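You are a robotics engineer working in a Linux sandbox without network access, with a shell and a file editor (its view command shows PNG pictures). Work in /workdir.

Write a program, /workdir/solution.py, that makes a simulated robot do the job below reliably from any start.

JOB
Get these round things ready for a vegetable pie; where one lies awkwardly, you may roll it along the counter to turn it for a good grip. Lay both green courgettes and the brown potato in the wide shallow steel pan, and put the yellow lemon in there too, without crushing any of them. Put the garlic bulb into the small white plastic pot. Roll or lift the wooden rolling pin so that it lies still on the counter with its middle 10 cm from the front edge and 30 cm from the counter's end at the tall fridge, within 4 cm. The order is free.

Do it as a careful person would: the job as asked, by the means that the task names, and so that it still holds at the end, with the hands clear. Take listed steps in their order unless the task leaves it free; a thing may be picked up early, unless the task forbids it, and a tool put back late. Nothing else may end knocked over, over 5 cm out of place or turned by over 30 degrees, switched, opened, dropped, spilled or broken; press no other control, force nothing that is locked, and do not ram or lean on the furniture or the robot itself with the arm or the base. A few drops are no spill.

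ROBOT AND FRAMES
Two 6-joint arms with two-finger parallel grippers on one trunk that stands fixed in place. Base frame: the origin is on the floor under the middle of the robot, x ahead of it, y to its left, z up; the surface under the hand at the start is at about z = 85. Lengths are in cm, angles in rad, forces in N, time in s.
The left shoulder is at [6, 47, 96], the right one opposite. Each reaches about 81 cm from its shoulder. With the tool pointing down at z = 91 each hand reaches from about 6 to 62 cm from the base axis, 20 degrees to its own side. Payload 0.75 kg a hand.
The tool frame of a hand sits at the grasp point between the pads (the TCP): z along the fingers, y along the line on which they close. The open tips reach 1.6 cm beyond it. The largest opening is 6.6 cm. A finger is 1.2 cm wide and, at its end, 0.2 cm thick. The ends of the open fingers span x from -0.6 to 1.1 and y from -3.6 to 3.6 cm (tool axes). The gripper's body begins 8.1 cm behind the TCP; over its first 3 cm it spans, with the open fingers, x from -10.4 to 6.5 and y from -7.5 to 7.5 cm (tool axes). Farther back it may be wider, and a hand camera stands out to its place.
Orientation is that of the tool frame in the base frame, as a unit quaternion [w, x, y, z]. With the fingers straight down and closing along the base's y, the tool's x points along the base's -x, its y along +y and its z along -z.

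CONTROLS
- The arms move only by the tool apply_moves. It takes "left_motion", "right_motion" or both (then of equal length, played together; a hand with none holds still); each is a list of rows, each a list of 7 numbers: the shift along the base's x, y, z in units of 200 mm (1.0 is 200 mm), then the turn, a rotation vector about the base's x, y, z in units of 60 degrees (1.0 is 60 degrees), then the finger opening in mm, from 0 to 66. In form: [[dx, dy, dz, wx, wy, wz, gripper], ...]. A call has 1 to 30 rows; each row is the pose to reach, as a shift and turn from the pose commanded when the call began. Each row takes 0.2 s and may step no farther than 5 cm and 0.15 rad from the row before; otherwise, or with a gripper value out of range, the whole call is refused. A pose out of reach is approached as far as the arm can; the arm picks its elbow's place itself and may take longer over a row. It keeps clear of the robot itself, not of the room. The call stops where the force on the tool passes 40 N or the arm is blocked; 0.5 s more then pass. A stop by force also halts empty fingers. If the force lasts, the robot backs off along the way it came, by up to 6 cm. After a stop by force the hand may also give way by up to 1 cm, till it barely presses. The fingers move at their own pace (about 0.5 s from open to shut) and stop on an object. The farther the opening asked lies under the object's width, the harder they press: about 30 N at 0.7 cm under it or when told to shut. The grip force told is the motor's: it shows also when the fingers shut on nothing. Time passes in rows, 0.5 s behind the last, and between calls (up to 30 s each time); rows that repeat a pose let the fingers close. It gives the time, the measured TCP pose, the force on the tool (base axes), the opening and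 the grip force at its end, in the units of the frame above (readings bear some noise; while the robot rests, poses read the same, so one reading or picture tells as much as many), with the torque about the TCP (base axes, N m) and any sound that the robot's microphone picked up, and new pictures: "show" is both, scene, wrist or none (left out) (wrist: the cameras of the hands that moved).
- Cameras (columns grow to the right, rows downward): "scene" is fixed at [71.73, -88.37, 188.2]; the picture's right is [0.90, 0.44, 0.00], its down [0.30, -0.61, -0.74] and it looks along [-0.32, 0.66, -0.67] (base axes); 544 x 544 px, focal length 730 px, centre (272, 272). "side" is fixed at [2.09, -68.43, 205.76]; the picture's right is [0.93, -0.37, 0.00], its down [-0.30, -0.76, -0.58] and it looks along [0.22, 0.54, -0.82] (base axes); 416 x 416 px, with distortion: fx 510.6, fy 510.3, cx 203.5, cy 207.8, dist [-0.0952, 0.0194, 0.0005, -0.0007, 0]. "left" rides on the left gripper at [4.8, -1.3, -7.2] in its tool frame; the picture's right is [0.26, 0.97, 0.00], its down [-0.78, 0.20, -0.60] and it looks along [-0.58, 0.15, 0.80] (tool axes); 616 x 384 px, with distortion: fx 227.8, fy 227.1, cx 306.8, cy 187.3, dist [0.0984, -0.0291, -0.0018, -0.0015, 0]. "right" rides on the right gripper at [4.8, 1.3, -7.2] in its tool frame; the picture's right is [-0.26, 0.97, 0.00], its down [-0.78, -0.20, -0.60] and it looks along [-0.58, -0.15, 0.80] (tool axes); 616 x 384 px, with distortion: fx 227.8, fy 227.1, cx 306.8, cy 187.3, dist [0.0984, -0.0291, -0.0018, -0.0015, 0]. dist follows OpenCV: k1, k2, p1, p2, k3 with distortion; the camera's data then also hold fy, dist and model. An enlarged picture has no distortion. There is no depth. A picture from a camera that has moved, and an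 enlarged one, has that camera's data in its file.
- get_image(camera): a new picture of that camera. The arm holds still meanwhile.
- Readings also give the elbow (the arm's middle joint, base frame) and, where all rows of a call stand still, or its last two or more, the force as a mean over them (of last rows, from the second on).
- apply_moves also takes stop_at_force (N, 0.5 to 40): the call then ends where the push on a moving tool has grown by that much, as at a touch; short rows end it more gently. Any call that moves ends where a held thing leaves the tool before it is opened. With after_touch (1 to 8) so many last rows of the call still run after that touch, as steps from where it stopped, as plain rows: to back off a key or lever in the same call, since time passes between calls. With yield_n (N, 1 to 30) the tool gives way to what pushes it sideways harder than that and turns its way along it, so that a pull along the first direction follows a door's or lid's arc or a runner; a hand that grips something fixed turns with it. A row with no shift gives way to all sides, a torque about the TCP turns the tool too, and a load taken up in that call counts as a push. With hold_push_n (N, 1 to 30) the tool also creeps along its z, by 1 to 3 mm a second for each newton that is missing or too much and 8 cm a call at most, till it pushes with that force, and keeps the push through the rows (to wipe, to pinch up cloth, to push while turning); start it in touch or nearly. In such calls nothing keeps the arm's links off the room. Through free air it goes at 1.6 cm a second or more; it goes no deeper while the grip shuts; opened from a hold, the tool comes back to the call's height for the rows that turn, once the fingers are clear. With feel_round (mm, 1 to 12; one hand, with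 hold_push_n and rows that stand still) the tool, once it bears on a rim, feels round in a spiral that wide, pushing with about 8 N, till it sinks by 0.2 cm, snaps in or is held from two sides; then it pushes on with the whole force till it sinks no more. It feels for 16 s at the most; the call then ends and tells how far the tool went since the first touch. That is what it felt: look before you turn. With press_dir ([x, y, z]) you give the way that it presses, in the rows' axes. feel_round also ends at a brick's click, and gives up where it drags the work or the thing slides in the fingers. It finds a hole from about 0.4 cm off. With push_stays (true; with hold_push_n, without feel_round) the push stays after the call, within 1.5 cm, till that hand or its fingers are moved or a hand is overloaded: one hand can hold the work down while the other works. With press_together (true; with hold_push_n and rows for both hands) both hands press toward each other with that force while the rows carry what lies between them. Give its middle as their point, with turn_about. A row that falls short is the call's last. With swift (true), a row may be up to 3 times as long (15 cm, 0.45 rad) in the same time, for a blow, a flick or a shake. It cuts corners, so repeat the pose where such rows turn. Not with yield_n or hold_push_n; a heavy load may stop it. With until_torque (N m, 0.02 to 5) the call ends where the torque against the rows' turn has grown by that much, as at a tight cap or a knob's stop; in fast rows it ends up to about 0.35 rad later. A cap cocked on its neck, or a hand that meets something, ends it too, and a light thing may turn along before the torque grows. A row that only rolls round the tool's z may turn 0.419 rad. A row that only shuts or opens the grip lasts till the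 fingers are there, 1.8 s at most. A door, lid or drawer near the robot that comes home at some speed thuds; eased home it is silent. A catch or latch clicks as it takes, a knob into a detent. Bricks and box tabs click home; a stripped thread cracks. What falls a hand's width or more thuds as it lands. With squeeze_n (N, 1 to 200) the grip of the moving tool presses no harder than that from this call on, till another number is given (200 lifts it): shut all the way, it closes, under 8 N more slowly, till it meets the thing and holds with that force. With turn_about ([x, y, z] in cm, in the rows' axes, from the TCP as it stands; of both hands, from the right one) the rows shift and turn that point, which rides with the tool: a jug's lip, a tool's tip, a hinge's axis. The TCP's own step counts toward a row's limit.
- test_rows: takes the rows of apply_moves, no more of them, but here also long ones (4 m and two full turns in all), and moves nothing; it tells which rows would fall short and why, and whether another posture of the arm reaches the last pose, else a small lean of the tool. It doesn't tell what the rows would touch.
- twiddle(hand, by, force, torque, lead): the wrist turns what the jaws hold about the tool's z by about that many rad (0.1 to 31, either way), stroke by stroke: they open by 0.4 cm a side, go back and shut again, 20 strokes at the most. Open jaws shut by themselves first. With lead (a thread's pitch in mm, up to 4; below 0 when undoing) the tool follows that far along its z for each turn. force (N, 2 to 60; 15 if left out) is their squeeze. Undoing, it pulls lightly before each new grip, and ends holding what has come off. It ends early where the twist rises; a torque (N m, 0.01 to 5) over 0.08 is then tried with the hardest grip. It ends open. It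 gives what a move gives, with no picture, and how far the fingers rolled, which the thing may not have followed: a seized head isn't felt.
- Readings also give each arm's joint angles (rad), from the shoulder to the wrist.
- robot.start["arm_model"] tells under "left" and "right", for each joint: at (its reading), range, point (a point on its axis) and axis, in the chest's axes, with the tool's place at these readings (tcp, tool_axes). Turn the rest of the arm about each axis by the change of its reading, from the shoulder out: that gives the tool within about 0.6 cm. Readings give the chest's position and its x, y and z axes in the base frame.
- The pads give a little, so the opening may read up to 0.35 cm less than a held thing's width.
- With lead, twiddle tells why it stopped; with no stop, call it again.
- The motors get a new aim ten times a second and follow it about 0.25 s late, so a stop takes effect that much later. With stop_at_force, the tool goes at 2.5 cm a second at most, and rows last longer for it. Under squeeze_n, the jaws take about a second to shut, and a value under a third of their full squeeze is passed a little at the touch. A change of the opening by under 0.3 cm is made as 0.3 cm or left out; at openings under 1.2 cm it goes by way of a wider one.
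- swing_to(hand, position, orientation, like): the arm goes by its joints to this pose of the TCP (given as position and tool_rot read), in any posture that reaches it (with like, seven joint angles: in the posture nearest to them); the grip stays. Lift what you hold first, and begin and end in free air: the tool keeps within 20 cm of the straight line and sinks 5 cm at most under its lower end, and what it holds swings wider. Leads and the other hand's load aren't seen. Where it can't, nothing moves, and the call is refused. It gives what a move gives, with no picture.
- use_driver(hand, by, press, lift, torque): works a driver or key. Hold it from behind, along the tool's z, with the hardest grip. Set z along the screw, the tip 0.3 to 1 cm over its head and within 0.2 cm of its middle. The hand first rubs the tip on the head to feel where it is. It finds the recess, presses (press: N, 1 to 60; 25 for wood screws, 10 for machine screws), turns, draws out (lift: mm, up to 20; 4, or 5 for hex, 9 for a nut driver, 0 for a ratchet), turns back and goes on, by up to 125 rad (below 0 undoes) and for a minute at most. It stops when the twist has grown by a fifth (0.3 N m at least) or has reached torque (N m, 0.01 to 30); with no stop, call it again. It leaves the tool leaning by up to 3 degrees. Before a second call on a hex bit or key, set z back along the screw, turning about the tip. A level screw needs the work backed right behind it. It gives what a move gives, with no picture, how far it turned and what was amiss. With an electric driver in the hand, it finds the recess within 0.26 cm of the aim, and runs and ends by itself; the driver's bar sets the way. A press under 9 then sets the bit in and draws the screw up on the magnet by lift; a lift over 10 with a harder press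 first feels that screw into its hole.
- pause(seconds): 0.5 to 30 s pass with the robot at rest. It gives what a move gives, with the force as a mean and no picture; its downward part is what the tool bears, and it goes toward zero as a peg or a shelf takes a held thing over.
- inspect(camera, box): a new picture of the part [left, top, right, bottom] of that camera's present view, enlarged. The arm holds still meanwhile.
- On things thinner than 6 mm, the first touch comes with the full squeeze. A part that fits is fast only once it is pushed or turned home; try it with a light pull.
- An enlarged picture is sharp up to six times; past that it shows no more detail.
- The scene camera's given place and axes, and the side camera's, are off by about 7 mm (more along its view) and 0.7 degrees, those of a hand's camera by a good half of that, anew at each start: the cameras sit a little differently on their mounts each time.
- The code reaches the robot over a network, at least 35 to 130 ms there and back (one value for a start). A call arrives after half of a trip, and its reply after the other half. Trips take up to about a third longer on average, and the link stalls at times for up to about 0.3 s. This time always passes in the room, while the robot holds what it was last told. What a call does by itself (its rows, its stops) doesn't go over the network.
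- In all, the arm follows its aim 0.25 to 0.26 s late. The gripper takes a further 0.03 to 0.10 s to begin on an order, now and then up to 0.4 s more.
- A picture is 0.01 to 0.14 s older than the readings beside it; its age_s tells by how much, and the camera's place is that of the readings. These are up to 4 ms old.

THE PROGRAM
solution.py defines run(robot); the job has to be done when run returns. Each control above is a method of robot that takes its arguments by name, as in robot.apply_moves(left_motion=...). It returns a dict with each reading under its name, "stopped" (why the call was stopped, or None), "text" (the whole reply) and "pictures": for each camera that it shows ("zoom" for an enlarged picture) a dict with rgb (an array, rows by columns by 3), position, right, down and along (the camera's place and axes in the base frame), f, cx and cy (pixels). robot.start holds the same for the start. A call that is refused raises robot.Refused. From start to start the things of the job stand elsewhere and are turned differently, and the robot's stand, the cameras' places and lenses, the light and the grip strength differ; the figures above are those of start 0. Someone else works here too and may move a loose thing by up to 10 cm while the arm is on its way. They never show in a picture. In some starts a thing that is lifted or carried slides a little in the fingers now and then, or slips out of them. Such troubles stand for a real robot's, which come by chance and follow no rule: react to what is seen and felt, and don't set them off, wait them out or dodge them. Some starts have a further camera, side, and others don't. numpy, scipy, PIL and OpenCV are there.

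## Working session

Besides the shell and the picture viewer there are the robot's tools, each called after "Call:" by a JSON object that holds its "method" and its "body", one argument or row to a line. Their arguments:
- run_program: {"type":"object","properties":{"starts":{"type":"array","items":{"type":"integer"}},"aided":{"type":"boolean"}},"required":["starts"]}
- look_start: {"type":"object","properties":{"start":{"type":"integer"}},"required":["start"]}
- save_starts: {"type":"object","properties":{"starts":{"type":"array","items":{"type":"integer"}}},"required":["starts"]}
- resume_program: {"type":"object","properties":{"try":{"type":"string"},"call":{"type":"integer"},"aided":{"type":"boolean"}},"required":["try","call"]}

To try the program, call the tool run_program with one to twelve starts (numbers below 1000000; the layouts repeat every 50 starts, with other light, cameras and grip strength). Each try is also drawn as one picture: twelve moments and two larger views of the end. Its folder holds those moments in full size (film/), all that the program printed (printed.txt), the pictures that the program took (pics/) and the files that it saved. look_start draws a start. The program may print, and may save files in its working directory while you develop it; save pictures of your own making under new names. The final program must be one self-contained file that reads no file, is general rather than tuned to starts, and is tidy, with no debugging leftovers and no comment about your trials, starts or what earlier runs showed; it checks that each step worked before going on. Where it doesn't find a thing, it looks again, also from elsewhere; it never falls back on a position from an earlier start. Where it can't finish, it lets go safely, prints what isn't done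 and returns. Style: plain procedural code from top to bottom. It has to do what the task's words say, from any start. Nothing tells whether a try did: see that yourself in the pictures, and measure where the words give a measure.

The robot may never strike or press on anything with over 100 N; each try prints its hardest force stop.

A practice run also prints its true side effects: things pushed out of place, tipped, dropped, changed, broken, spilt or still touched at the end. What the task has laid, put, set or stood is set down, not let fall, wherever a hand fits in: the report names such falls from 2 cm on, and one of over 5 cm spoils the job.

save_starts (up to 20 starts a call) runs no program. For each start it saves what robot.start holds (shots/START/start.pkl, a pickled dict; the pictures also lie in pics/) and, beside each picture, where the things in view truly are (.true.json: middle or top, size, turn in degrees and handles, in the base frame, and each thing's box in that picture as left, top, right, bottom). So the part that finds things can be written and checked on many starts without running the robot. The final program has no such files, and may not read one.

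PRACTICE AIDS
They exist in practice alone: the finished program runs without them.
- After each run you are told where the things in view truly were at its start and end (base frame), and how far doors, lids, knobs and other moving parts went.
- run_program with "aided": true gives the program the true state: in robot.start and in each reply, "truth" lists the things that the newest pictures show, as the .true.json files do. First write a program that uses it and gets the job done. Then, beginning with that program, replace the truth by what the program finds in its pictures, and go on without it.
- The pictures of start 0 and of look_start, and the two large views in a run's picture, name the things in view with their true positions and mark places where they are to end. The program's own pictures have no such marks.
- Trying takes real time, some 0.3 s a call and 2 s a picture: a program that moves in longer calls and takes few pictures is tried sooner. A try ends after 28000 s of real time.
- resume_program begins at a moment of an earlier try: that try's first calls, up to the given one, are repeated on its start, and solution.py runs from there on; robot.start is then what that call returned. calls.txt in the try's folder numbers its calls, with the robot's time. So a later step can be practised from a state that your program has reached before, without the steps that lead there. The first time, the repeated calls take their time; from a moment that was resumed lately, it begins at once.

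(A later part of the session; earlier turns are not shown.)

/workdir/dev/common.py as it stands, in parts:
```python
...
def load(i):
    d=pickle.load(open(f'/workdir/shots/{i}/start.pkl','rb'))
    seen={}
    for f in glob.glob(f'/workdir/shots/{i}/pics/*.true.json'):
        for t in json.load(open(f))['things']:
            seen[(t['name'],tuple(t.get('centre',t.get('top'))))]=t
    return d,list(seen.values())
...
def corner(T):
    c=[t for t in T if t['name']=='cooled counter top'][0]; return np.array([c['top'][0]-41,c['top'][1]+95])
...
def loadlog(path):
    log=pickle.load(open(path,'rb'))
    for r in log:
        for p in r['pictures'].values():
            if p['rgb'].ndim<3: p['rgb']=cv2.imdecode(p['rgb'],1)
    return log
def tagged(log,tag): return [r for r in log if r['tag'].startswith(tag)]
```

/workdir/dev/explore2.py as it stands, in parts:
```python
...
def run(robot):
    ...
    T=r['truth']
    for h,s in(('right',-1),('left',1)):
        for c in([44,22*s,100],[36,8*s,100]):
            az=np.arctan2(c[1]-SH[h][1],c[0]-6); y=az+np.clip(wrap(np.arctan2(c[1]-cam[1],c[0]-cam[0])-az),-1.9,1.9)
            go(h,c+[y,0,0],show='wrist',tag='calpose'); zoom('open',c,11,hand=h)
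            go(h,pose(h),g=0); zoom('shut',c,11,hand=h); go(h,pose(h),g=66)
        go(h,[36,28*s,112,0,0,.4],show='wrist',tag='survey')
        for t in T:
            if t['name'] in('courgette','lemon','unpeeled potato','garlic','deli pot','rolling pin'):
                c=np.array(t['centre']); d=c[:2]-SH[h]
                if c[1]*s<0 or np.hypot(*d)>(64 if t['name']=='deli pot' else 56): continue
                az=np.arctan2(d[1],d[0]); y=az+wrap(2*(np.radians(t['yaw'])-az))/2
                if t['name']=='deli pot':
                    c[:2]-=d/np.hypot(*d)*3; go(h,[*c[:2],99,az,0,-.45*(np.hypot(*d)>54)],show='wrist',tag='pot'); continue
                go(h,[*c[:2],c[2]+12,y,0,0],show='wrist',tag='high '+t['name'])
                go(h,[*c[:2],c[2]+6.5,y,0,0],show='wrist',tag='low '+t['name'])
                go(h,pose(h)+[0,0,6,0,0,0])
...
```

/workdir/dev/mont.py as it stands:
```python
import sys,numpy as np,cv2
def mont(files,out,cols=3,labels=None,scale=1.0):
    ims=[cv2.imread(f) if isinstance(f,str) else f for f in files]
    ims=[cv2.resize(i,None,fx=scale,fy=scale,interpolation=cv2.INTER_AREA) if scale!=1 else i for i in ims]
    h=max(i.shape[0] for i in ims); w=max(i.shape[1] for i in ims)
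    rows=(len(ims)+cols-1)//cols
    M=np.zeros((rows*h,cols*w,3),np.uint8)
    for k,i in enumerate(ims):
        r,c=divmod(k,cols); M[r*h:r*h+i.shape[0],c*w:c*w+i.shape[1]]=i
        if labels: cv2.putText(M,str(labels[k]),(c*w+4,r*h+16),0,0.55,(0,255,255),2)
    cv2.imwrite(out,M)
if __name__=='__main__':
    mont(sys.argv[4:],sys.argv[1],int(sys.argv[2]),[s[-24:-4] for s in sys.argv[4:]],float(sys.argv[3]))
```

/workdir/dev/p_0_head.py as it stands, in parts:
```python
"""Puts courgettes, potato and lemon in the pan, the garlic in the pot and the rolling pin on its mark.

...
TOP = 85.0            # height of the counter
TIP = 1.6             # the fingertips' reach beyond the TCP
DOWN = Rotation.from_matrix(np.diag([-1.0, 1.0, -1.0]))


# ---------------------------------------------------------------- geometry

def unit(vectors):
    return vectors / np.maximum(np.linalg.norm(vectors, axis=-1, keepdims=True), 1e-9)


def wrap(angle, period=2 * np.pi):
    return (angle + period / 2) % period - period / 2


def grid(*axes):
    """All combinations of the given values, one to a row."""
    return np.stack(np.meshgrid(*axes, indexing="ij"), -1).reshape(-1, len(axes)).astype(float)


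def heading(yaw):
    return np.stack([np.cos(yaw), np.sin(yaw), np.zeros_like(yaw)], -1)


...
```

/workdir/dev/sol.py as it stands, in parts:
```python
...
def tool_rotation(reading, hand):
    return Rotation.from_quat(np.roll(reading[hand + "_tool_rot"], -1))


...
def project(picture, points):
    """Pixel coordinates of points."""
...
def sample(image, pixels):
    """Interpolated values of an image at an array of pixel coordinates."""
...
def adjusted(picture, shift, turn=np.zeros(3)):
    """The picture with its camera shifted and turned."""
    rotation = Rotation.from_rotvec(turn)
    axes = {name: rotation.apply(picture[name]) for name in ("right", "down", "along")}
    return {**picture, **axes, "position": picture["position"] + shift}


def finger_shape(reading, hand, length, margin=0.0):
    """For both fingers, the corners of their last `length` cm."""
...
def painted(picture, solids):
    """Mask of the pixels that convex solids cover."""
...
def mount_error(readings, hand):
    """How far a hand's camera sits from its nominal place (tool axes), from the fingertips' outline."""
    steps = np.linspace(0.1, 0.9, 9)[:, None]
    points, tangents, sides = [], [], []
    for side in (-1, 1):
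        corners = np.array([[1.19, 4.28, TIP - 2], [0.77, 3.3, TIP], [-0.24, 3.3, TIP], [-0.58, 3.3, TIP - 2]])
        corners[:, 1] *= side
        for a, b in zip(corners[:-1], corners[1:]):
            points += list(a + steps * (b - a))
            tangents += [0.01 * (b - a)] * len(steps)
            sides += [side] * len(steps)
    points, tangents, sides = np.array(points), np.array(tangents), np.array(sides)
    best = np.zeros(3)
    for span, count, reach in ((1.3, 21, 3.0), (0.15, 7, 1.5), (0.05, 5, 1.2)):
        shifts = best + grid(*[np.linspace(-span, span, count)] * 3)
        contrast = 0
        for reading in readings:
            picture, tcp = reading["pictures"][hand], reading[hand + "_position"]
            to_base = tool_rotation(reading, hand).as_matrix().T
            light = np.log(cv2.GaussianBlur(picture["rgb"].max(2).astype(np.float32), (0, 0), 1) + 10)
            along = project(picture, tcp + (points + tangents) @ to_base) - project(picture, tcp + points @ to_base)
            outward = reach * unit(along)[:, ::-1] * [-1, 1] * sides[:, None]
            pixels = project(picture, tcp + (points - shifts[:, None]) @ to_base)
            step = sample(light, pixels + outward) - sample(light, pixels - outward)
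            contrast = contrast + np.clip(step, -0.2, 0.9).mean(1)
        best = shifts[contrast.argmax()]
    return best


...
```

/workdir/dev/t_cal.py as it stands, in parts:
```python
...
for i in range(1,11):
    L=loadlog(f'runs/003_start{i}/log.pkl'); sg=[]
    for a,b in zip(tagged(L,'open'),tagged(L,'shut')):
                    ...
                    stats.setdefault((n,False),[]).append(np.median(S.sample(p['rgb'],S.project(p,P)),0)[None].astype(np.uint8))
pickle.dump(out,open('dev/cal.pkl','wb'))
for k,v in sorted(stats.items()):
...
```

View /workdir/dev/a.jpg

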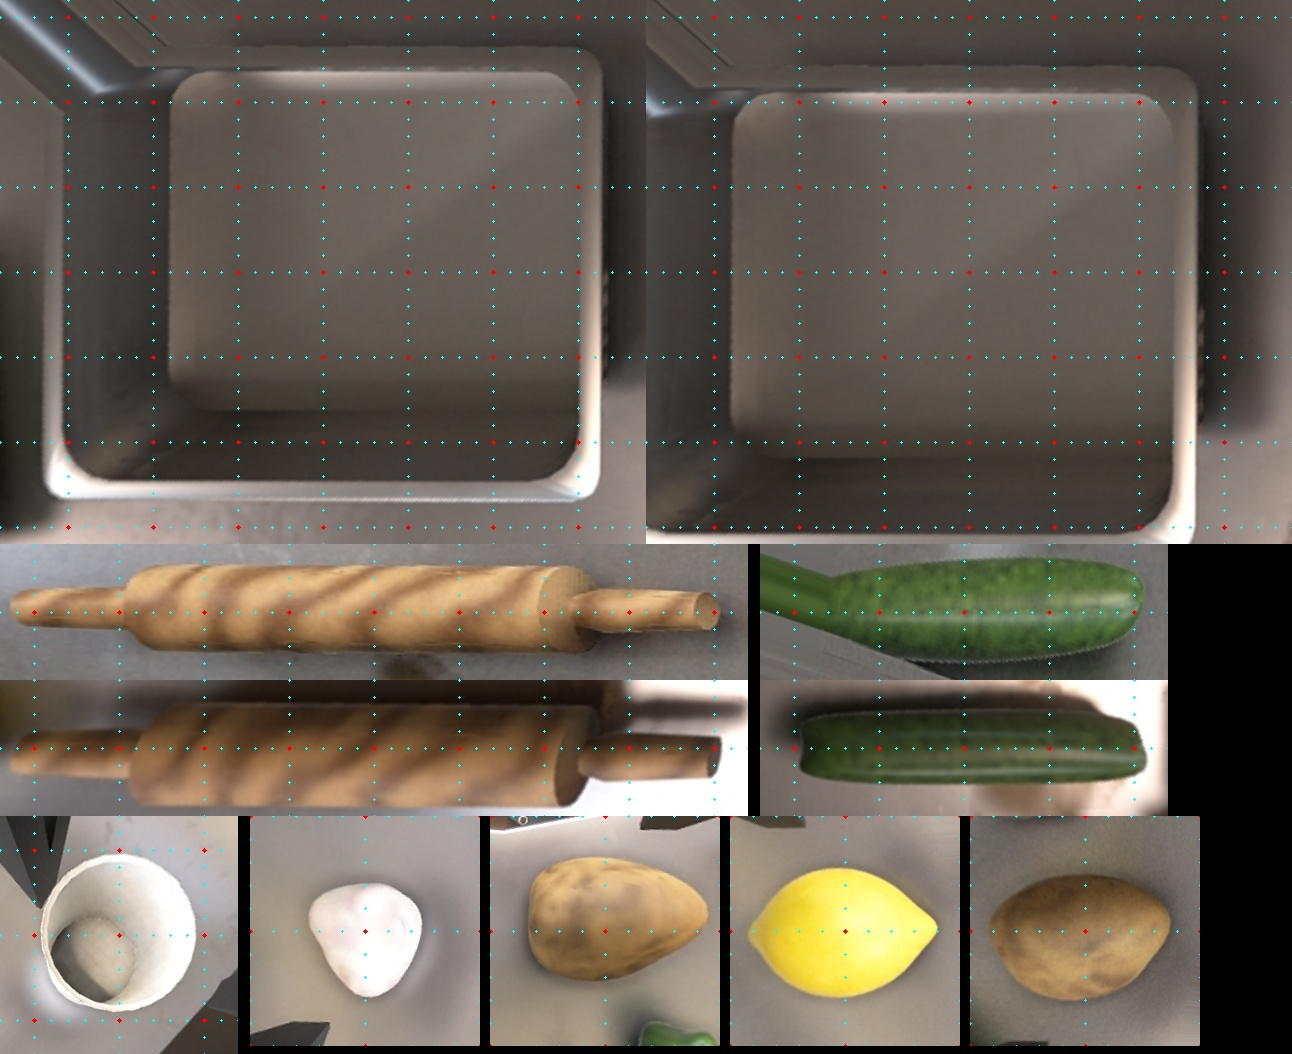

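```bash
cd /workdir; python3 - <<'E'
s=open('dev/p_0_head.py').read()
s=s.replace('''DOWN = Rotation.from_matrix(np.diag([-1.0, 1.0, -1.0]))
''','''DOWN = Rotation.from_matrix(np.diag([-1.0, 1.0, -1.0]))

PAN_RIM, PAN_FLOOR = TOP + 6.5, TOP + 0.7
PAN_HALF = (15.7, 12.65)      # half length and width to the middle of the flange
POT_RIM, POT_RADIUS = TOP + 6.1, 4.45

# half: half the length; radius: half the width; height: of the middle (of the rim for vessels);
# hue, saturation: its colours; contrast: of a clear edge; slack: how well it keeps to its shape
KINDS = {
    "pan": dict(half=16.3, radius=13.2, height=6.5, hue=None, contrast=4, slack=0.3),
    "pot": dict(half=4.5, radius=4.5, height=6.1, hue=None, contrast=8, slack=0.3),
    "rolling pin": dict(half=20, radius=2.6, height=2.6, hue=(15, 50), saturation=0.17, contrast=8, slack=0.3),
    "courgette": dict(half=10, radius=2.1, height=2.1, hue=(68, 150), saturation=0.17, contrast=8, slack=0.35),
    "lemon": dict(half=3.75, radius=2.7, height=2.6, hue=(42, 70), saturation=0.22, contrast=10, slack=0.35),
    "potato": dict(half=3.7, radius=2.65, height=2.4, hue=(20, 48), saturation=0.17, contrast=8, slack=0.5),
    "garlic": dict(half=2.3, radius=2.3, height=2.1, hue=None, contrast=8, slack=0.5),
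}
''')
s+='''

def pan_distance(pan, points):
    """Level distance of points from the middle of the pan's flange, below 0 inside."""
    offset = points[..., :2] - pan[:2]
    local = np.abs(np.stack([offset @ heading(pan[3])[:2], offset @ heading(pan[3] + np.pi / 2)[:2]], -1))
    beyond = local - PAN_HALF + 2.5
    return np.linalg.norm(np.maximum(beyond, 0), axis=-1) + np.minimum(beyond.max(-1), 0) - 2.5


def resting_height(kind, places, pan):
    """Height of a thing's middle where it lies on the counter or in the pan."""
    in_pan = pan is not None and kind != "pan" and pan_distance(pan, places) < 0
    return np.where(in_pan, PAN_FLOOR, TOP) + KINDS[kind]["height"] + 0 * places[..., 0]
'''
open('dev/p_0_head.py','w').write(s)
E
cat > dev/p_2_find.py <<'E'


# ---------------------------------------------------------------- finding things in a picture

def make_view(picture, covered=None):
    """The picture with its colours balanced, its edges, and a mask of what the robot covers."""
    rgb = cv2.GaussianBlur(picture["rgb"].astype(np.float32) / 255, (0, 0), 0.8)
    hsv = cv2.cvtColor(rgb, cv2.COLOR_RGB2HSV)
    covered = np.zeros(rgb.shape[:2], np.uint8) if covered is None else covered
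    neutral = (hsv[..., 1] < 0.3) & (hsv[..., 2] > 0.2) & (hsv[..., 2] < 0.9) & (covered == 0)
    grey = np.median(rgb[neutral], 0) if neutral.any() else np.full(3, 0.5)
    balanced = (rgb * (grey.mean() / grey) ** np.clip((1 - rgb) / 0.15, 0, 1)).astype(np.float32)
    lab = cv2.cvtColor(np.clip(balanced, 0, 1), cv2.COLOR_RGB2Lab)
    slope = np.linalg.norm(np.dstack([cv2.Sobel(lab, -1, 1, 0), cv2.Sobel(lab, -1, 0, 1)]), axis=2) / 4
    covered = cv2.copyMakeBorder(covered[3:-3, 3:-3], 3, 3, 3, 3, cv2.BORDER_CONSTANT, value=1)
    return {**picture, "hsv": cv2.cvtColor(balanced, cv2.COLOR_RGB2HSV), "lab": lab, "grey": grey.mean(),
            "edges": np.maximum(slope - cv2.medianBlur(slope, 5) / 2, 0), "free": 1 - covered.astype(np.float32)}


def colour_mask(view, kind):
    """How well each pixel suits the kind's colour, from 0 to 1."""
    hue, saturation, value = np.moveaxis(view["hsv"], 2, 0)
    if KINDS[kind]["hue"] is None:
        lightest = {"pan": 0.3, "pot": 0.8, "garlic": 1.2}[kind] * view["grey"]
        return (np.clip((0.3 - saturation) / 0.08, 0, 1) * np.clip(value / lightest, 0, 1) ** 2).astype(np.float32)
    low, high = KINDS[kind]["hue"]
    return (np.clip(np.minimum(hue - low, high - hue) / 4 + 0.5, 0, 1)
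            * np.clip((saturation - KINDS[kind]["saturation"]) / 0.1 + 0.5, 0, 1)).astype(np.float32)


def profile(kind, count):
    """Rows (place on the axis, radius, direction) that go round a lying thing."""
    half, radius = KINDS[kind]["half"], KINDS[kind]["radius"]
    if half < 5:
        turn = np.linspace(0, 2 * np.pi, count, endpoint=False)
        return np.c_[(half - radius) * np.cos(turn), np.full(count, radius), turn]
    if kind == "courgette":
        places = np.linspace(-8.3, 8.3, count // 3)
        radii = radius - 0.4 * (places / 8.3) ** 2
        ends = [(8.5, 1.65, turn) for turn in np.linspace(-1, 1, count // 6)]
    else:
        places = np.r_[np.linspace(-11.5, 11.5, count // 3), -18.5, -16, 16, 18.5]
        radii = np.where(np.abs(places) < 12.5, radius, 1.15)
        ends = [(19.3, 1.1, turn) for turn in (-0.4, 0, 0.4)] + [(11.2, 2.6, turn) for turn in (-0.8, 0.8)]
    one_side = np.vstack([np.c_[places, radii, np.full(len(places), np.pi / 2)], ends])
    return np.vstack([one_side, one_side * [-1, 1, 1] + [0, 0, np.pi]])


def rims(kind, count):
    """Rows (x, y, z, outward direction) along the edges of a vessel, from the middle of its rim."""
    if kind == "pot":
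        turn = np.linspace(0, 2 * np.pi, count, endpoint=False)
        return np.vstack([np.c_[radius * heading(turn[::skip])[:, :2], 0 * turn[::skip] + z, turn[::skip]]
                          for radius, z, skip in ((POT_RADIUS, 0, 1), (3.4, TOP - POT_RIM, 3))])
    rows = []
    for length, width, z, share in ((16.25, 13.25, 0, 10), (15.15, 12.1, 0, 10), (14, 11, 0.4 + TOP - PAN_RIM, 20)):
        for along in np.linspace(-0.8, 0.8, count // share):
            rows += [(length, along * width, z, 0), (-length, along * width, z, np.pi),
                     (along * length, width, z, np.pi / 2), (along * length, -width, z, -np.pi / 2)]
    return np.array(rows)


def outline(kind, spots, eye, count):
    """Points on the outline of a thing at each of the spots, seen from eye, and their outward directions."""
    middle, yaw = spots[..., None, :3], spots[..., None, 3]
    if kind in ("pan", "pot"):
        x, y, z, turn = rims(kind, count).T
        points = middle + x[:, None] * heading(yaw) + y[:, None] * heading(yaw + np.pi / 2) + z[:, None] * UP
        return points, unit(np.cross(points - eye, heading(yaw + turn + np.pi / 2)))
    place, radius, turn = profile(kind, count).T[..., None]
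    core = middle + place * heading(yaw)
    across = unit(np.cross(heading(yaw), core - eye))
    normals = np.cos(turn) * unit(np.cross(core - eye, across)) + np.sin(turn) * across
    return core + radius * normals, normals


def visible(view, points, pan):
    """1 for points that are in the picture and hidden by neither the robot nor the pan."""
    seen = sample(view["free"], project(view, points))
    if pan is None:
        return seen
    ray = view["position"] - points
    at_rim = points + ray * np.maximum(PAN_RIM - points[..., 2:], 0) / np.maximum(ray[..., 2:], 1)
    return seen * (np.sign(pan_distance(pan, points)) * pan_distance(pan, at_rim) > 0.9)


def likely_spots(view, kind, mask, box, pan, number):
    """The most promising distinct spots for a thing within box (x from, x to, y from, y to)."""
    half, radius = KINDS[kind]["half"], KINDS[kind]["radius"]
    step = 1.5 if kind == "pan" else 0.7 if half == radius else 1.0
    places = grid(np.arange(box[0], box[1], step), np.arange(box[2], box[3], step))
    places = np.c_[places, resting_height(kind, places, pan)]
    pixels = project(view, places)
    within = ((pixels > 0) & (pixels < mask.shape[::-1])).all(1)
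    if not within.any():
        return []
    scale = view["f"] / np.median(np.linalg.norm(places[within] - view["position"], axis=1))

    def spread(image, cm):
        return cv2.dilate(image, cv2.getStructuringElement(cv2.MORPH_ELLIPSE, (2 * int(cm * scale + 0.5) + 1,) * 2))

    coloured = KINDS[kind]["hue"] is not None
    core = cv2.blur(mask, (int(scale) + 1,) * 2)
    places = places[within & (sample(spread(core, 2) if coloured else core, pixels) > 0.7 * (kind != "pot") * (kind != "pan"))]
    yaws = [0.0] if half == radius else np.linspace(0, np.pi, 4 if half < 5 else 24, endpoint=False)
    edges = spread(np.clip(view["edges"] / KINDS[kind]["contrast"], 0, 1), 0.45 * step)
    spots, scores = np.zeros((0, 4)), np.zeros(0)
    for yaw in yaws:
        tried = np.c_[places, np.full(len(places), yaw)]
        points, normals = outline(kind, tried, view["position"], 24)
        evidence = sample(edges, project(view, points))
        if coloured:
            evidence = (evidence / 2 + sample(mask, project(view, points - 0.4 * radius * normals))
                        - sample(mask, project(view, points + normals)) / 2)
        seen = visible(view, points, pan)
        spots = np.vstack([spots, tried])
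        scores = np.r_[scores, (evidence * seen).sum(-1) / np.maximum(seen.sum(-1), 0.6 * seen.shape[-1])]
    chosen = []
    while len(chosen) < number and scores.size and scores.max() > 0.3:
        chosen.append(spots[scores.argmax()])
        scores[np.linalg.norm(spots[:, :2] - chosen[-1][:2], axis=1) < 2.1] = 0
    return chosen


def fit_outline(view, kind, mask, spot, pan):
    """Moves a spot till the thing's outline lies on edges in the picture. Gives (score from 0 to 1, spot)."""
    spot, slack = spot.copy(), KINDS[kind]["slack"]
    pitch = max(0.08, 0.6 * np.linalg.norm(spot[:3] - view["position"]) / view["f"])
    offsets = pitch * np.arange(-int(1.5 / pitch) - 5, int(1.5 / pitch) + 6)
    for width in (1.2, 0.9, 0.7, 1.5 * slack, 1.5 * slack, 1.5 * slack):
        points, normals = outline(kind, spot, view["position"], 60)
        pixels = project(view, points[:, None] + offsets[:, None] * normals[:, None])
        lab, colour = sample(view["lab"], pixels), sample(mask, pixels)
        change = np.linalg.norm(lab[:, 4:] - lab[:, :-4], axis=2)
        sharpness = np.maximum(change[:, 3:-3] - np.minimum(change[:, :-6], change[:, 6:]), 0)
        suits = colour[:, 1:-9] * (1 - 0.6 * colour[:, 9:-1] * (KINDS[kind]["hue"] is not None))
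        strength = sharpness / KINDS[kind]["contrast"]
        best = (np.sqrt(strength) * suits * np.exp(-0.5 * (offsets[5:-5] / width) ** 2)).argmax(1)
        miss = offsets[5:-5][best]
        seen = visible(view, points, pan)
        weight = seen * (np.minimum(strength, 1) * suits)[np.arange(len(best)), best]
        swing = (np.cross(UP, points - spot[:3]) * normals).sum(1)
        if KINDS[kind]["half"] < 5:
            turn = profile(kind, 60)[:, 2] if kind != "pot" else 0 * swing
            swing = (KINDS[kind]["half"] - KINDS[kind]["radius"]) * np.sin(2 * turn)
        slopes = np.c_[normals[:, :2], swing]
        weighted = slopes.T * weight / (1 + (miss / width) ** 2)
        spot[[0, 1, 3]] += np.linalg.solve(weighted @ slopes + 0.2 * np.eye(3), weighted @ miss)
        spot[2] = resting_height(kind, spot[:2], pan)
    score = (weight * np.exp(-0.5 * (miss / slack) ** 2)).sum() / max(seen.sum(), 0.6 * len(seen))
    if kind not in ("pan", "pot"):
        inner = points - 0.5 * profile(kind, 60)[:, 1:2] * normals
        score *= np.average(sample(mask, project(view, inner)), weights=visible(view, inner, pan) + 1e-6)
    return score * (0.8 + 0.2 * seen.mean()), spot


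def find(views, kind, box, pan=None, known=(), guesses=()):
    """The best (score, spot) for a thing in any of the views, leaving out the known (kind, spot) things."""
    best = (0.0, None)
    for view in views:
        taken = [outline(other, spot, view["position"], 24)[0] for other, spot in known]
        mask = colour_mask(view, kind) * (1 - painted(view, taken)) * view["free"]
        for spot in list(guesses) + likely_spots(view, kind, mask, box, pan, 4 if KINDS[kind]["hue"] else 10):
            score, spot = fit_outline(view, kind, mask, spot, pan)
            if score > best[0] and box[0] < spot[0] < box[1] and box[2] < spot[1] < box[3]:
                best = (score, spot)
    return best


def find_corner(view):
    """The spot where the counter's front edge meets its end on the left; its yaw points into the counter."""
    def lines(depths, span, across):
        found = []
        for yaw in np.radians(np.arange(-5, 5.1, 0.5)):
            points = (depths[:, None, None] * heading(yaw + across) + span[:, None] * heading(yaw + np.pi / 2 - across)
                      + TOP * UP)
            pixels = project(view, points)
            lab = sample(view["lab"], pixels)
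            change = np.linalg.norm(lab[4:] - lab[:-4], axis=2)
            sharpness = change[3:-3] - np.minimum(change[:-6], change[6:])
            seen = sample(view["free"], pixels[5:-5])
            found.append((np.clip(sharpness / 8, 0, 1) * seen).sum(1) / np.maximum(seen.sum(1), len(span) / 2))
        return np.array(found), depths[5:-5], np.radians(np.arange(-5, 5.1, 0.5))

    def strong_peaks(strength):
        padded = np.pad(strength, 4)
        return [i for i in range(len(strength))
                if strength[i] >= padded[i:i + 9].max() and strength[i] > max(0.35, 0.7 * strength.max())]

    strength, depths, yaws = lines(np.arange(14, 46, 0.2), np.arange(-45, 45, 0.5), 0)
    peaks = strong_peaks(strength.max(0))
    if not peaks:
        return None
    front, yaw = depths[peaks[-1]], yaws[strength[:, peaks[-1]].argmax()]
    strength, depths, _ = lines(np.arange(30, 85, 0.25), front + np.arange(1, 40, 0.5), np.pi / 2)
    peaks = strong_peaks(strength[np.abs(yaws - yaw) < 0.02].max(0))
    if not peaks:
        return None
    return np.r_[front * heading(yaw) + depths[peaks[0]] * heading(yaw + np.pi / 2) + TOP * UP, yaw]
E
sed -i 's/^DOWN = Rotation/UP = np.array([0.0, 0.0, 1.0])\nDOWN = Rotation/' dev/p_0_head.py
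cat > dev/t_find.py <<'E'
import sys,time; sys.path.insert(0,'/workdir/dev')
from common import *
import sol as S
cal=pickle.load(open('dev/cal.pkl','rb'))
N={'pan':'wide steel pan','pot':'deli pot','potato':'unpeeled potato'}
def err(kind,spot,T):
    if spot is None: return 'NONE'
    t=min([t for t in T if t['name']==N.get(kind,kind)],key=lambda t:np.hypot(*(spot[:2]-t['centre'][:2])))
    e=spot[:2]-t['centre'][:2]; return f"{e[0]:+.1f},{e[1]:+.1f}"+(f",{S.wrap(np.degrees(spot[3])-t['yaw'],180):+.0f}" if kind not in('pot','garlic') else '')
if __name__=='__main__':
  for i in map(int,sys.argv[1:]):
    L=loadlog(f'runs/003_start{i}/log.pkl'); T=tagged(L,'scene')[0]['truth']; t0=time.time()
    V=[S.make_view(S.adjusted(list(tagged(L,t)[0]['pictures'].values())[0],*cal[i][0])) for t in('scene','zl','zm','zr')]
    c=S.find_corner(V[0]); s=f"{i} corner {(c[:2]-corner(T)).round(1)} {np.degrees(c[3]):.1f}"
    box=(c[0],c[0]+58,-60,c[1]); sc,pan=S.find(V[:1],'pan',(c[0]+12,c[0]+58,-45,c[1]-12)); s+=f" pan {sc:.2f} {err('pan',pan,T)}"
    known=[]; tt=[time.time()-t0]
    for k in('rolling pin','courgette','courgette','lemon','potato','pot','garlic'):
        t0=time.time(); sc,sp=S.find(V[:1] if k in('rolling pin','courgette') else V,k,box,pan,known); tt.append(time.time()-t0)
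        if sp is not None: known.append((k,sp))
        s2=S.find(V,k,box,pan,known)[0] if k in('potato','pot','garlic','lemon') else 0
        s+=f" |{k[:4]} {sc:.2f}/{s2:.2f} {err(k,sp,T)}"
    print(s)
  print(np.round(tt,1))
E
cat dev/p_*.py > dev/sol.py; python3 dev/t_find.py 1 2 3 4 5 6 7 8 9 10
```

```text
1 corner [-0.6  0. ] 0.0 pan 0.83 -0.2,-0.0,+0 |roll 0.66/0.00 -0.3,-0.5,+0 |cour 0.74/0.00 +0.1,-0.3,-1 |cour 0.70/0.00 -0.3,-0.1,-1 |lemo 0.84/0.05 -0.6,-0.4,+5 |pota 0.80/0.13 -0.1,+0.5,-27 |pot 0.81/0.39 +0.2,+0.1 |garl 0.69/0.65 +0.2,+0.2
2 corner [0.2 0. ] 0.0 pan 0.35 -5.9,+38.5,+70 |roll 0.65/0.00 +0.0,+0.3,+0 |cour 0.78/0.00 -0.0,-0.1,-0 |cour 0.62/0.00 +0.4,-0.2,-1 |lemo 0.95/0.00 +0.3,-0.2,+2 |pota 0.88/0.56 -0.2,-0.3,+1 |pot 0.75/0.37 -0.1,+1.5 |garl 0.92/0.66 -0.5,+0.2
3 corner [  0.2 -28.5] 0.0 pan 0.56 -0.2,+0.3,-7 |roll 0.57/0.00 +0.2,+0.2,-0 |cour 0.95/0.00 +0.0,+0.3,-0 |cour 0.00/0.00 NONE |lemo 0.84/0.06 -0.1,+0.3,+11 |pota 0.05/0.03 +9.0,-81.7,+72 |pot 0.35/0.28 -26.4,-43.0 |garl 0.59/0.56 -9.5,-17.4
4 corner [ 0.2 -0.5] 0.0 pan 0.42 -10.3,+24.7,+1 |roll 0.91/0.00 -0.2,+0.5,+0 |cour 0.94/0.00 -0.3,+0.5,-1 |cour 0.82/0.00 -0.8,-0.3,-1 |lemo 0.81/0.02 +0.0,+0.4,+1 |pota 0.79/0.50 +38.4,-8.6,-77 |pot 0.84/0.35 -0.4,+0.4 |garl 0.96/0.67 -0.6,-0.5
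5 corner [-0.2 -0.5] 0.0 pan 0.53 -17.2,+37.6,+59 |roll 0.48/0.00 -0.2,-0.6,-0 |cour 0.95/0.00 +0.1,-0.8,-2 |cour 0.53/0.00 +0.0,-0.7,-2 |lemo 0.92/0.08 -0.1,-0.9,+13 |pota 0.60/0.45 +44.2,+10.9,+55 |pot 0.72/0.65 +0.1,-0.8 |garl 0.72/0.65 +0.2,-0.6
6 corner [ 0.2 -1.2] 0.0 pan 0.43 -15.4,+31.3,+50 |roll 0.75/0.00 +0.0,-0.3,-0 |cour 0.92/0.00 +0.1,-0.1,-0 |cour 0.23/0.00 -0.0,-1.5,+9 |lemo 0.74/0.03 +0.1,-0.1,-4 |pota 0.86/0.53 +43.1,+7.6,+30 |pot 0.83/0.57 -0.0,-1.6 |garl 0.92/0.72 -0.2,-2.2
7 corner [ 0.6 -0.5] 0.0 pan 0.44 -20.7,+22.7,+76 |roll 0.73/0.00 +0.2,-0.3,+0 |cour 0.90/0.00 +0.2,-0.0,-1 |cour 0.81/0.00 +0.1,-1.1,+0 |lemo 0.90/0.03 +0.4,-0.1,+6 |pota 0.82/0.36 +39.6,-9.0,-61 |pot 0.83/0.41 -0.1,-0.1 |garl 0.80/0.61 -17.5,-91.7
8 corner [-0.4  1.2] 0.5 pan 0.55 -7.2,+23.5,+88 |roll 0.66/0.00 -0.1,+0.1,-0 |cour 0.86/0.00 +0.2,-0.1,-1 |cour 0.16/0.00 +0.7,-0.9,-6 |lemo 0.75/0.04 -0.4,-0.3,+30 |pota 0.85/0.76 +0.4,-0.5,+5 |pot 0.76/0.51 +0.1,+0.2 |garl 0.83/0.73 -2.8,-25.5
9 corner [-0.  -0.5] 0.0 pan 0.70 +0.2,-0.3,-0 |roll 0.91/0.00 +0.0,-0.3,-0 |cour 0.92/0.00 +0.2,-0.1,-1 |cour 0.67/0.00 +0.2,-0.0,-2 |lemo 0.87/0.05 -0.0,-0.3,+12 |pota 0.95/0.86 +0.5,-1.2,-19 |pot 0.77/0.57 +0.3,+0.7 |garl 0.94/0.67 -0.2,+0.2
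10 corner [  0.2 -17.8] 0.0 pan 0.55 -12.1,+12.4,-44 |roll 0.59/0.00 +0.1,-0.1,+0 |cour 0.94/0.00 -0.1,+0.3,-1 |cour 0.22/0.00 +0.5,+3.8,+8 |lemo 0.73/0.01 +0.2,+0.4,-6 |pota 0.14/0.13 +6.7,-46.6,-74 |pot 0.51/0.51 -7.8,-38.7 |garl 0.74/0.74 +11.2,-49.6
[0.6 0.5 0.2 0.1 0.2 0.3 0.8 0.5]
```

```bash
cd /workdir; python3 - <<'E'
s=open('dev/p_2_find.py').read()
s=s.replace('''    slope = np.linalg.norm(np.dstack([cv2.Sobel(lab, -1, 1, 0), cv2.Sobel(lab, -1, 0, 1)]), axis=2) / 4
''','''    gradient = (cv2.Sobel(lab, -1, 1, 0) + 1j * cv2.Sobel(lab, -1, 0, 1)) / 4
    slope = np.linalg.norm(gradient, axis=2).astype(np.float32)
    lie = (gradient ** 2).sum(2) / (slope ** 2 + 1e-6)
''').replace('''            "edges": np.maximum(slope - cv2.medianBlur(slope, 5) / 2, 0), "free": 1 - covered.astype(np.float32)}''',
'''            "edges": np.maximum(slope - cv2.blur(slope, (7, 7)) * 0.8, 0), "lie": np.dstack([lie.real, lie.imag]),
            "free": 1 - covered.astype(np.float32)}''')
s=s.replace('''    edges = spread(np.clip(view["edges"] / KINDS[kind]["contrast"], 0, 1), 0.45 * step)
''','''    strength = np.clip(3 * view["edges"] / KINDS[kind]["contrast"], 0, 1)
    blur = 0.35 * step * scale
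    edges = cv2.GaussianBlur((strength[..., None] * view["lie"]).astype(np.float32), (0, 0), blur) * max(blur, 1)
''').replace('''        evidence = sample(edges, project(view, points))
''','''        pixels = project(view, points)
        across, down = np.moveaxis(unit(project(view, points + 0.1 * normals) - pixels), -1, 0)
        evidence = np.minimum((sample(edges, pixels) * np.stack([across ** 2 - down ** 2, 2 * across * down], -1)).sum(-1), 1)
''').replace("scores.max() > 0.3:","scores.max() > 0.1:")
open('dev/p_2_find.py','w').write(s)
E
cat dev/p_*.py > dev/sol.py
cat > dev/t_show.py <<'E'
import sys,time; sys.path.insert(0,'/workdir/dev')
from common import *
import sol as S
from t_find import cal,err
def crop(v,kind,spot,size=150,margin=1.9):
    u=S.project(v,spot[:3]); w=max(S.KINDS[kind]['half']*(margin if S.KINDS[kind]['half']<5 else 1.3),5)*v['f']/np.linalg.norm(spot[:3]-v['position']); k=size/2/w
    im=cv2.warpAffine(v['rgb'][...,::-1],np.array([[k,0,size/2-k*(u[0]-.5)],[0,k,size/2-k*(u[1]-.5)]]),(size,size),flags=cv2.INTER_CUBIC)
    for q in S.project(v,S.outline(kind,spot,v['position'],30)[0]): cv2.circle(im,tuple(np.round((q-u)*k+size/2).astype(int)),1,(255,255,0),-1)
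    return im
if __name__=='__main__':
  kind=sys.argv[1]; ims=[];lab=[]
  for i in range(1,11):
    L=loadlog(f'runs/003_start{i}/log.pkl'); T=tagged(L,'scene')[0]['truth']; c=corner(T)
    V=[S.make_view(S.adjusted(list(tagged(L,t)[0]['pictures'].values())[0],*cal[i][0])) for t in('scene','zl','zm','zr')]
    t=[t for t in T if t['name']=='wide steel pan'][0]; pan=np.r_[t['centre'][:2],91.5,np.radians(t['yaw'])]
    box=(c[0],c[0]+58,-60,c[1]); R=[]
    for v in V:
        m=S.colour_mask(v,kind)
        R+=[(*S.fit_outline(v,kind,m,sp,pan if kind!='pan' else None),v) for sp in S.likely_spots(v,kind,m,box,pan if kind!='pan' else None,10)]
    R.sort(key=lambda r:-r[0]); K=[]
    for r in R:
        if all(np.linalg.norm(r[1][:2]-k[1][:2])>2.5 for k in K): K.append(r)
    for sc,sp,v in K[:5]:
        e=np.hypot(*map(float,err(kind,sp,T).split(',')[:2])); ims.append(crop(v,kind,sp,130)); lab.append(f"{i} {sc:.2f}"+(' OK' if e<2.5 else ''))
  mont(ims,'dev/a.jpg' if len(sys.argv)<3 else sys.argv[2],10,lab)
E
python3 dev/t_show.py garlic dev/a.jpg; python3 dev/t_show.py potato dev/b.jpg; python3 dev/t_show.py pan dev/c.jpg; python3 dev/mont.py dev/a.jpg 1 1 dev/a.jpg dev/b.jpg dev/c.jpg
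```

```text
(no output)
```

View /workdir/dev/a.jpg

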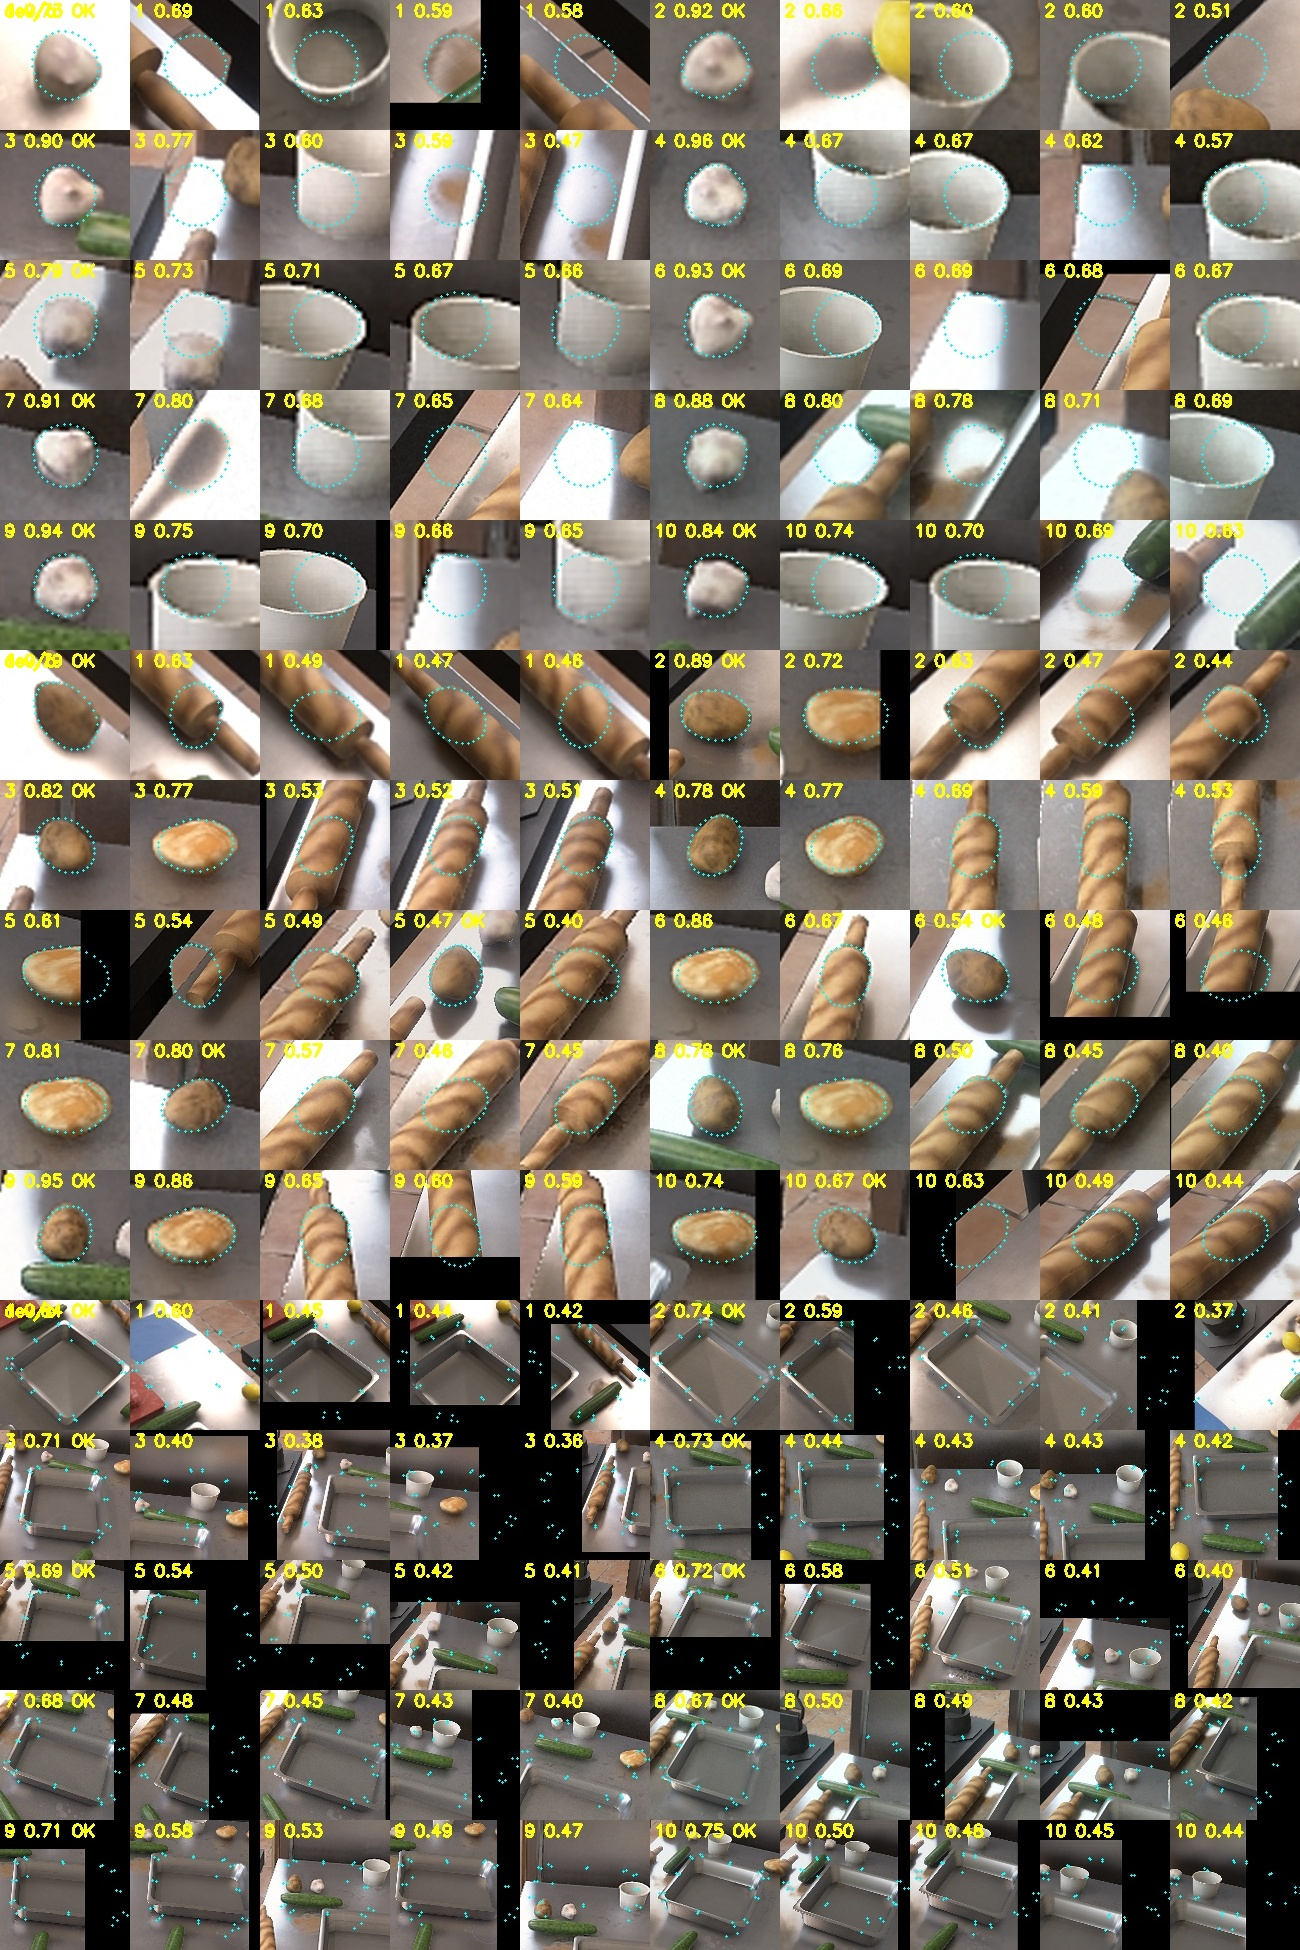

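```bash
cd /workdir; cat > dev/t_col.py <<'E'
import sys,time; sys.path.insert(0,'/workdir/dev')
from common import *
import sol as S
from t_find import cal
def handview(r,h,m):
    p=S.adjusted(r['pictures'][h],S.tool_rotation(r,h).apply(m)); return S.make_view(p,S.painted(p,S.finger_shape(r,h,8,.15)))
if __name__=='__main__':
  st={}
  for i in range(1,11):
    L=loadlog(f'runs/003_start{i}/log.pkl'); T=[t for t in tagged(L,'scene')[0]['truth'] if 'centre' in t and t['name']!='burger bun']; c=corner(L[0]['truth'])
    T+=[dict(name='bun',centre=[c[0]+48.7,c[1]-14.4,87.1]),dict(name='floor',centre=[c[0]-3,c[1]+2,87])]
    for r in L:
        if r['tag'][:3] not in('sce','zl','zm','zr','hig','low','sur','pot'): continue
        for cam,p in r['pictures'].items():
            v=handview(r,cam,cal[i][1][cam]) if cam in S.HANDS else S.make_view(S.adjusted(p,*cal[i][0]))
            for t in T:
                if t['name'] not in('bun','unpeeled potato','garlic','lemon','courgette','rolling pin'): continue
                if cam in S.HANDS and np.hypot(*(np.array(t['centre'])-r[cam+'_position'])[:2])>(22 if r['tag'][:3] in('sur','pot') else 4): continue
                P=np.array(t['centre'])+S.grid(*[np.linspace(-1,1,5)]*3)
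                if S.visible(v,P,None).min()<1: continue
                lab=S.sample(v['lab'],S.project(v,P)); hsv=cv2.cvtColor(cv2.cvtColor(np.median(lab,0)[None,None].astype(np.float32),cv2.COLOR_Lab2RGB),cv2.COLOR_RGB2HSV)[0,0]
                st.setdefault((t['name'],cam in S.HANDS),[]).append([(hsv[0]+90)%360-90,hsv[1],hsv[2],hsv[2]/v['grey'],lab[:,0].std()])
  for k,v in sorted(st.items()):
    q=np.percentile(v,[0,10,50,90,100],axis=0); print(k,len(v),'H',q[:,0].round(),'S',q[:,1].round(2),'V',q[[0,2,4],2].round(2),'V/g',q[:,3].round(2),'sd',q[[0,2,4],4].round(1))
  L=loadlog('runs/003_start7/log.pkl'); ims=[]
  for r in [tagged(L,'survey')[0],tagged(L,'survey')[1],tagged(L,'low gar')[0],tagged(L,'high roll')[0]]:
    v=handview(r,r['hand'],cal[7][1][r['hand']]); im=v['rgb'][...,::-1].copy(); im[cv2.morphologyEx(v['free'],cv2.MORPH_GRADIENT,np.ones((2,2)))>0]=(0,255,255); ims.append(im)
  mont(ims,'dev/a.jpg',2,None,.8)
E
python3 dev/t_col.py
```

```text
('bun', False) 23 H [34. 34. 35. 38. 40.] S [0.37 0.38 0.44 0.48 0.5 ] V [0.66 0.77 0.89] V/g [1.65 1.79 1.85 1.95 2.01] sd [4.8 5.9 7.2]
('bun', True) 3 H [34. 34. 36. 38. 38.] S [0.31 0.34 0.46 0.53 0.55] V [0.68 0.78 0.91] V/g [1.34 1.38 1.53 1.59 1.61] sd [4.8 5.  7.2]
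('courgette', False) 83 H [ 83.  92.  97. 106. 125.] S [0.17 0.24 0.33 0.46 0.49] V [0.25 0.41 0.6 ] V/g [0.67 0.81 1.01 1.1  1.4 ] sd [ 2.9  6.1 11.8]
('courgette', True) 42 H [ 92.  92.  95. 101. 121.] S [0.19 0.33 0.45 0.48 0.5 ] V [0.36 0.45 0.56] V/g [0.68 0.78 0.86 0.96 1.16] sd [ 2.2  4.  10.6]
('garlic', False) 38 H [ -9.  10.  23.  30. 226.] S [0.01 0.01 0.04 0.07 0.13] V [0.52 0.7  0.8 ] V/g [1.4  1.59 1.72 1.87 1.95] sd [ 7.6 11.2 18.3]
('garlic', True) 26 H [-68. -24.  19. 248. 267.] S [0.   0.02 0.03 0.06 0.11] V [0.4  0.86 0.99] V/g [1.05 1.33 1.69 1.83 1.87] sd [ 3.   8.3 16.8]
('lemon', False) 36 H [48. 50. 54. 56. 56.] S [0.59 0.61 0.68 0.72 0.77] V [0.49 0.85 0.98] V/g [1.34 1.67 2.16 2.24 2.27] sd [ 4.8  5.9 10.1]
('lemon', True) 27 H [51. 55. 58. 61. 64.] S [0.37 0.39 0.51 0.63 0.7 ] V [0.8  0.95 1.  ] V/g [1.55 1.56 1.72 1.85 1.97] sd [0.4 2.9 7.2]
('rolling pin', False) 48 H [30. 31. 31. 32. 33.] S [0.36 0.38 0.43 0.48 0.5 ] V [0.36 0.61 0.73] V/g [0.98 1.22 1.51 1.68 1.78] sd [ 6.1  9.4 10.9]
('rolling pin', True) 27 H [30. 30. 32. 36. 51.] S [0.22 0.25 0.34 0.39 0.44] V [0.54 0.76 0.99] V/g [1.14 1.25 1.48 1.71 1.88] sd [ 5.5  9.  15. ]
('unpeeled potato', False) 38 H [31. 32. 33. 37. 38.] S [0.24 0.27 0.37 0.47 0.5 ] V [0.31 0.57 0.7 ] V/g [0.83 1.19 1.36 1.62 1.66] sd [3.1 4.6 9.3]
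('unpeeled potato', True) 27 H [33. 34. 35. 37. 38.] S [0.3  0.35 0.41 0.47 0.51] V [0.44 0.6  0.84] V/g [0.94 1.02 1.27 1.37 1.56] sd [ 3.7  7.4 12.2]
```

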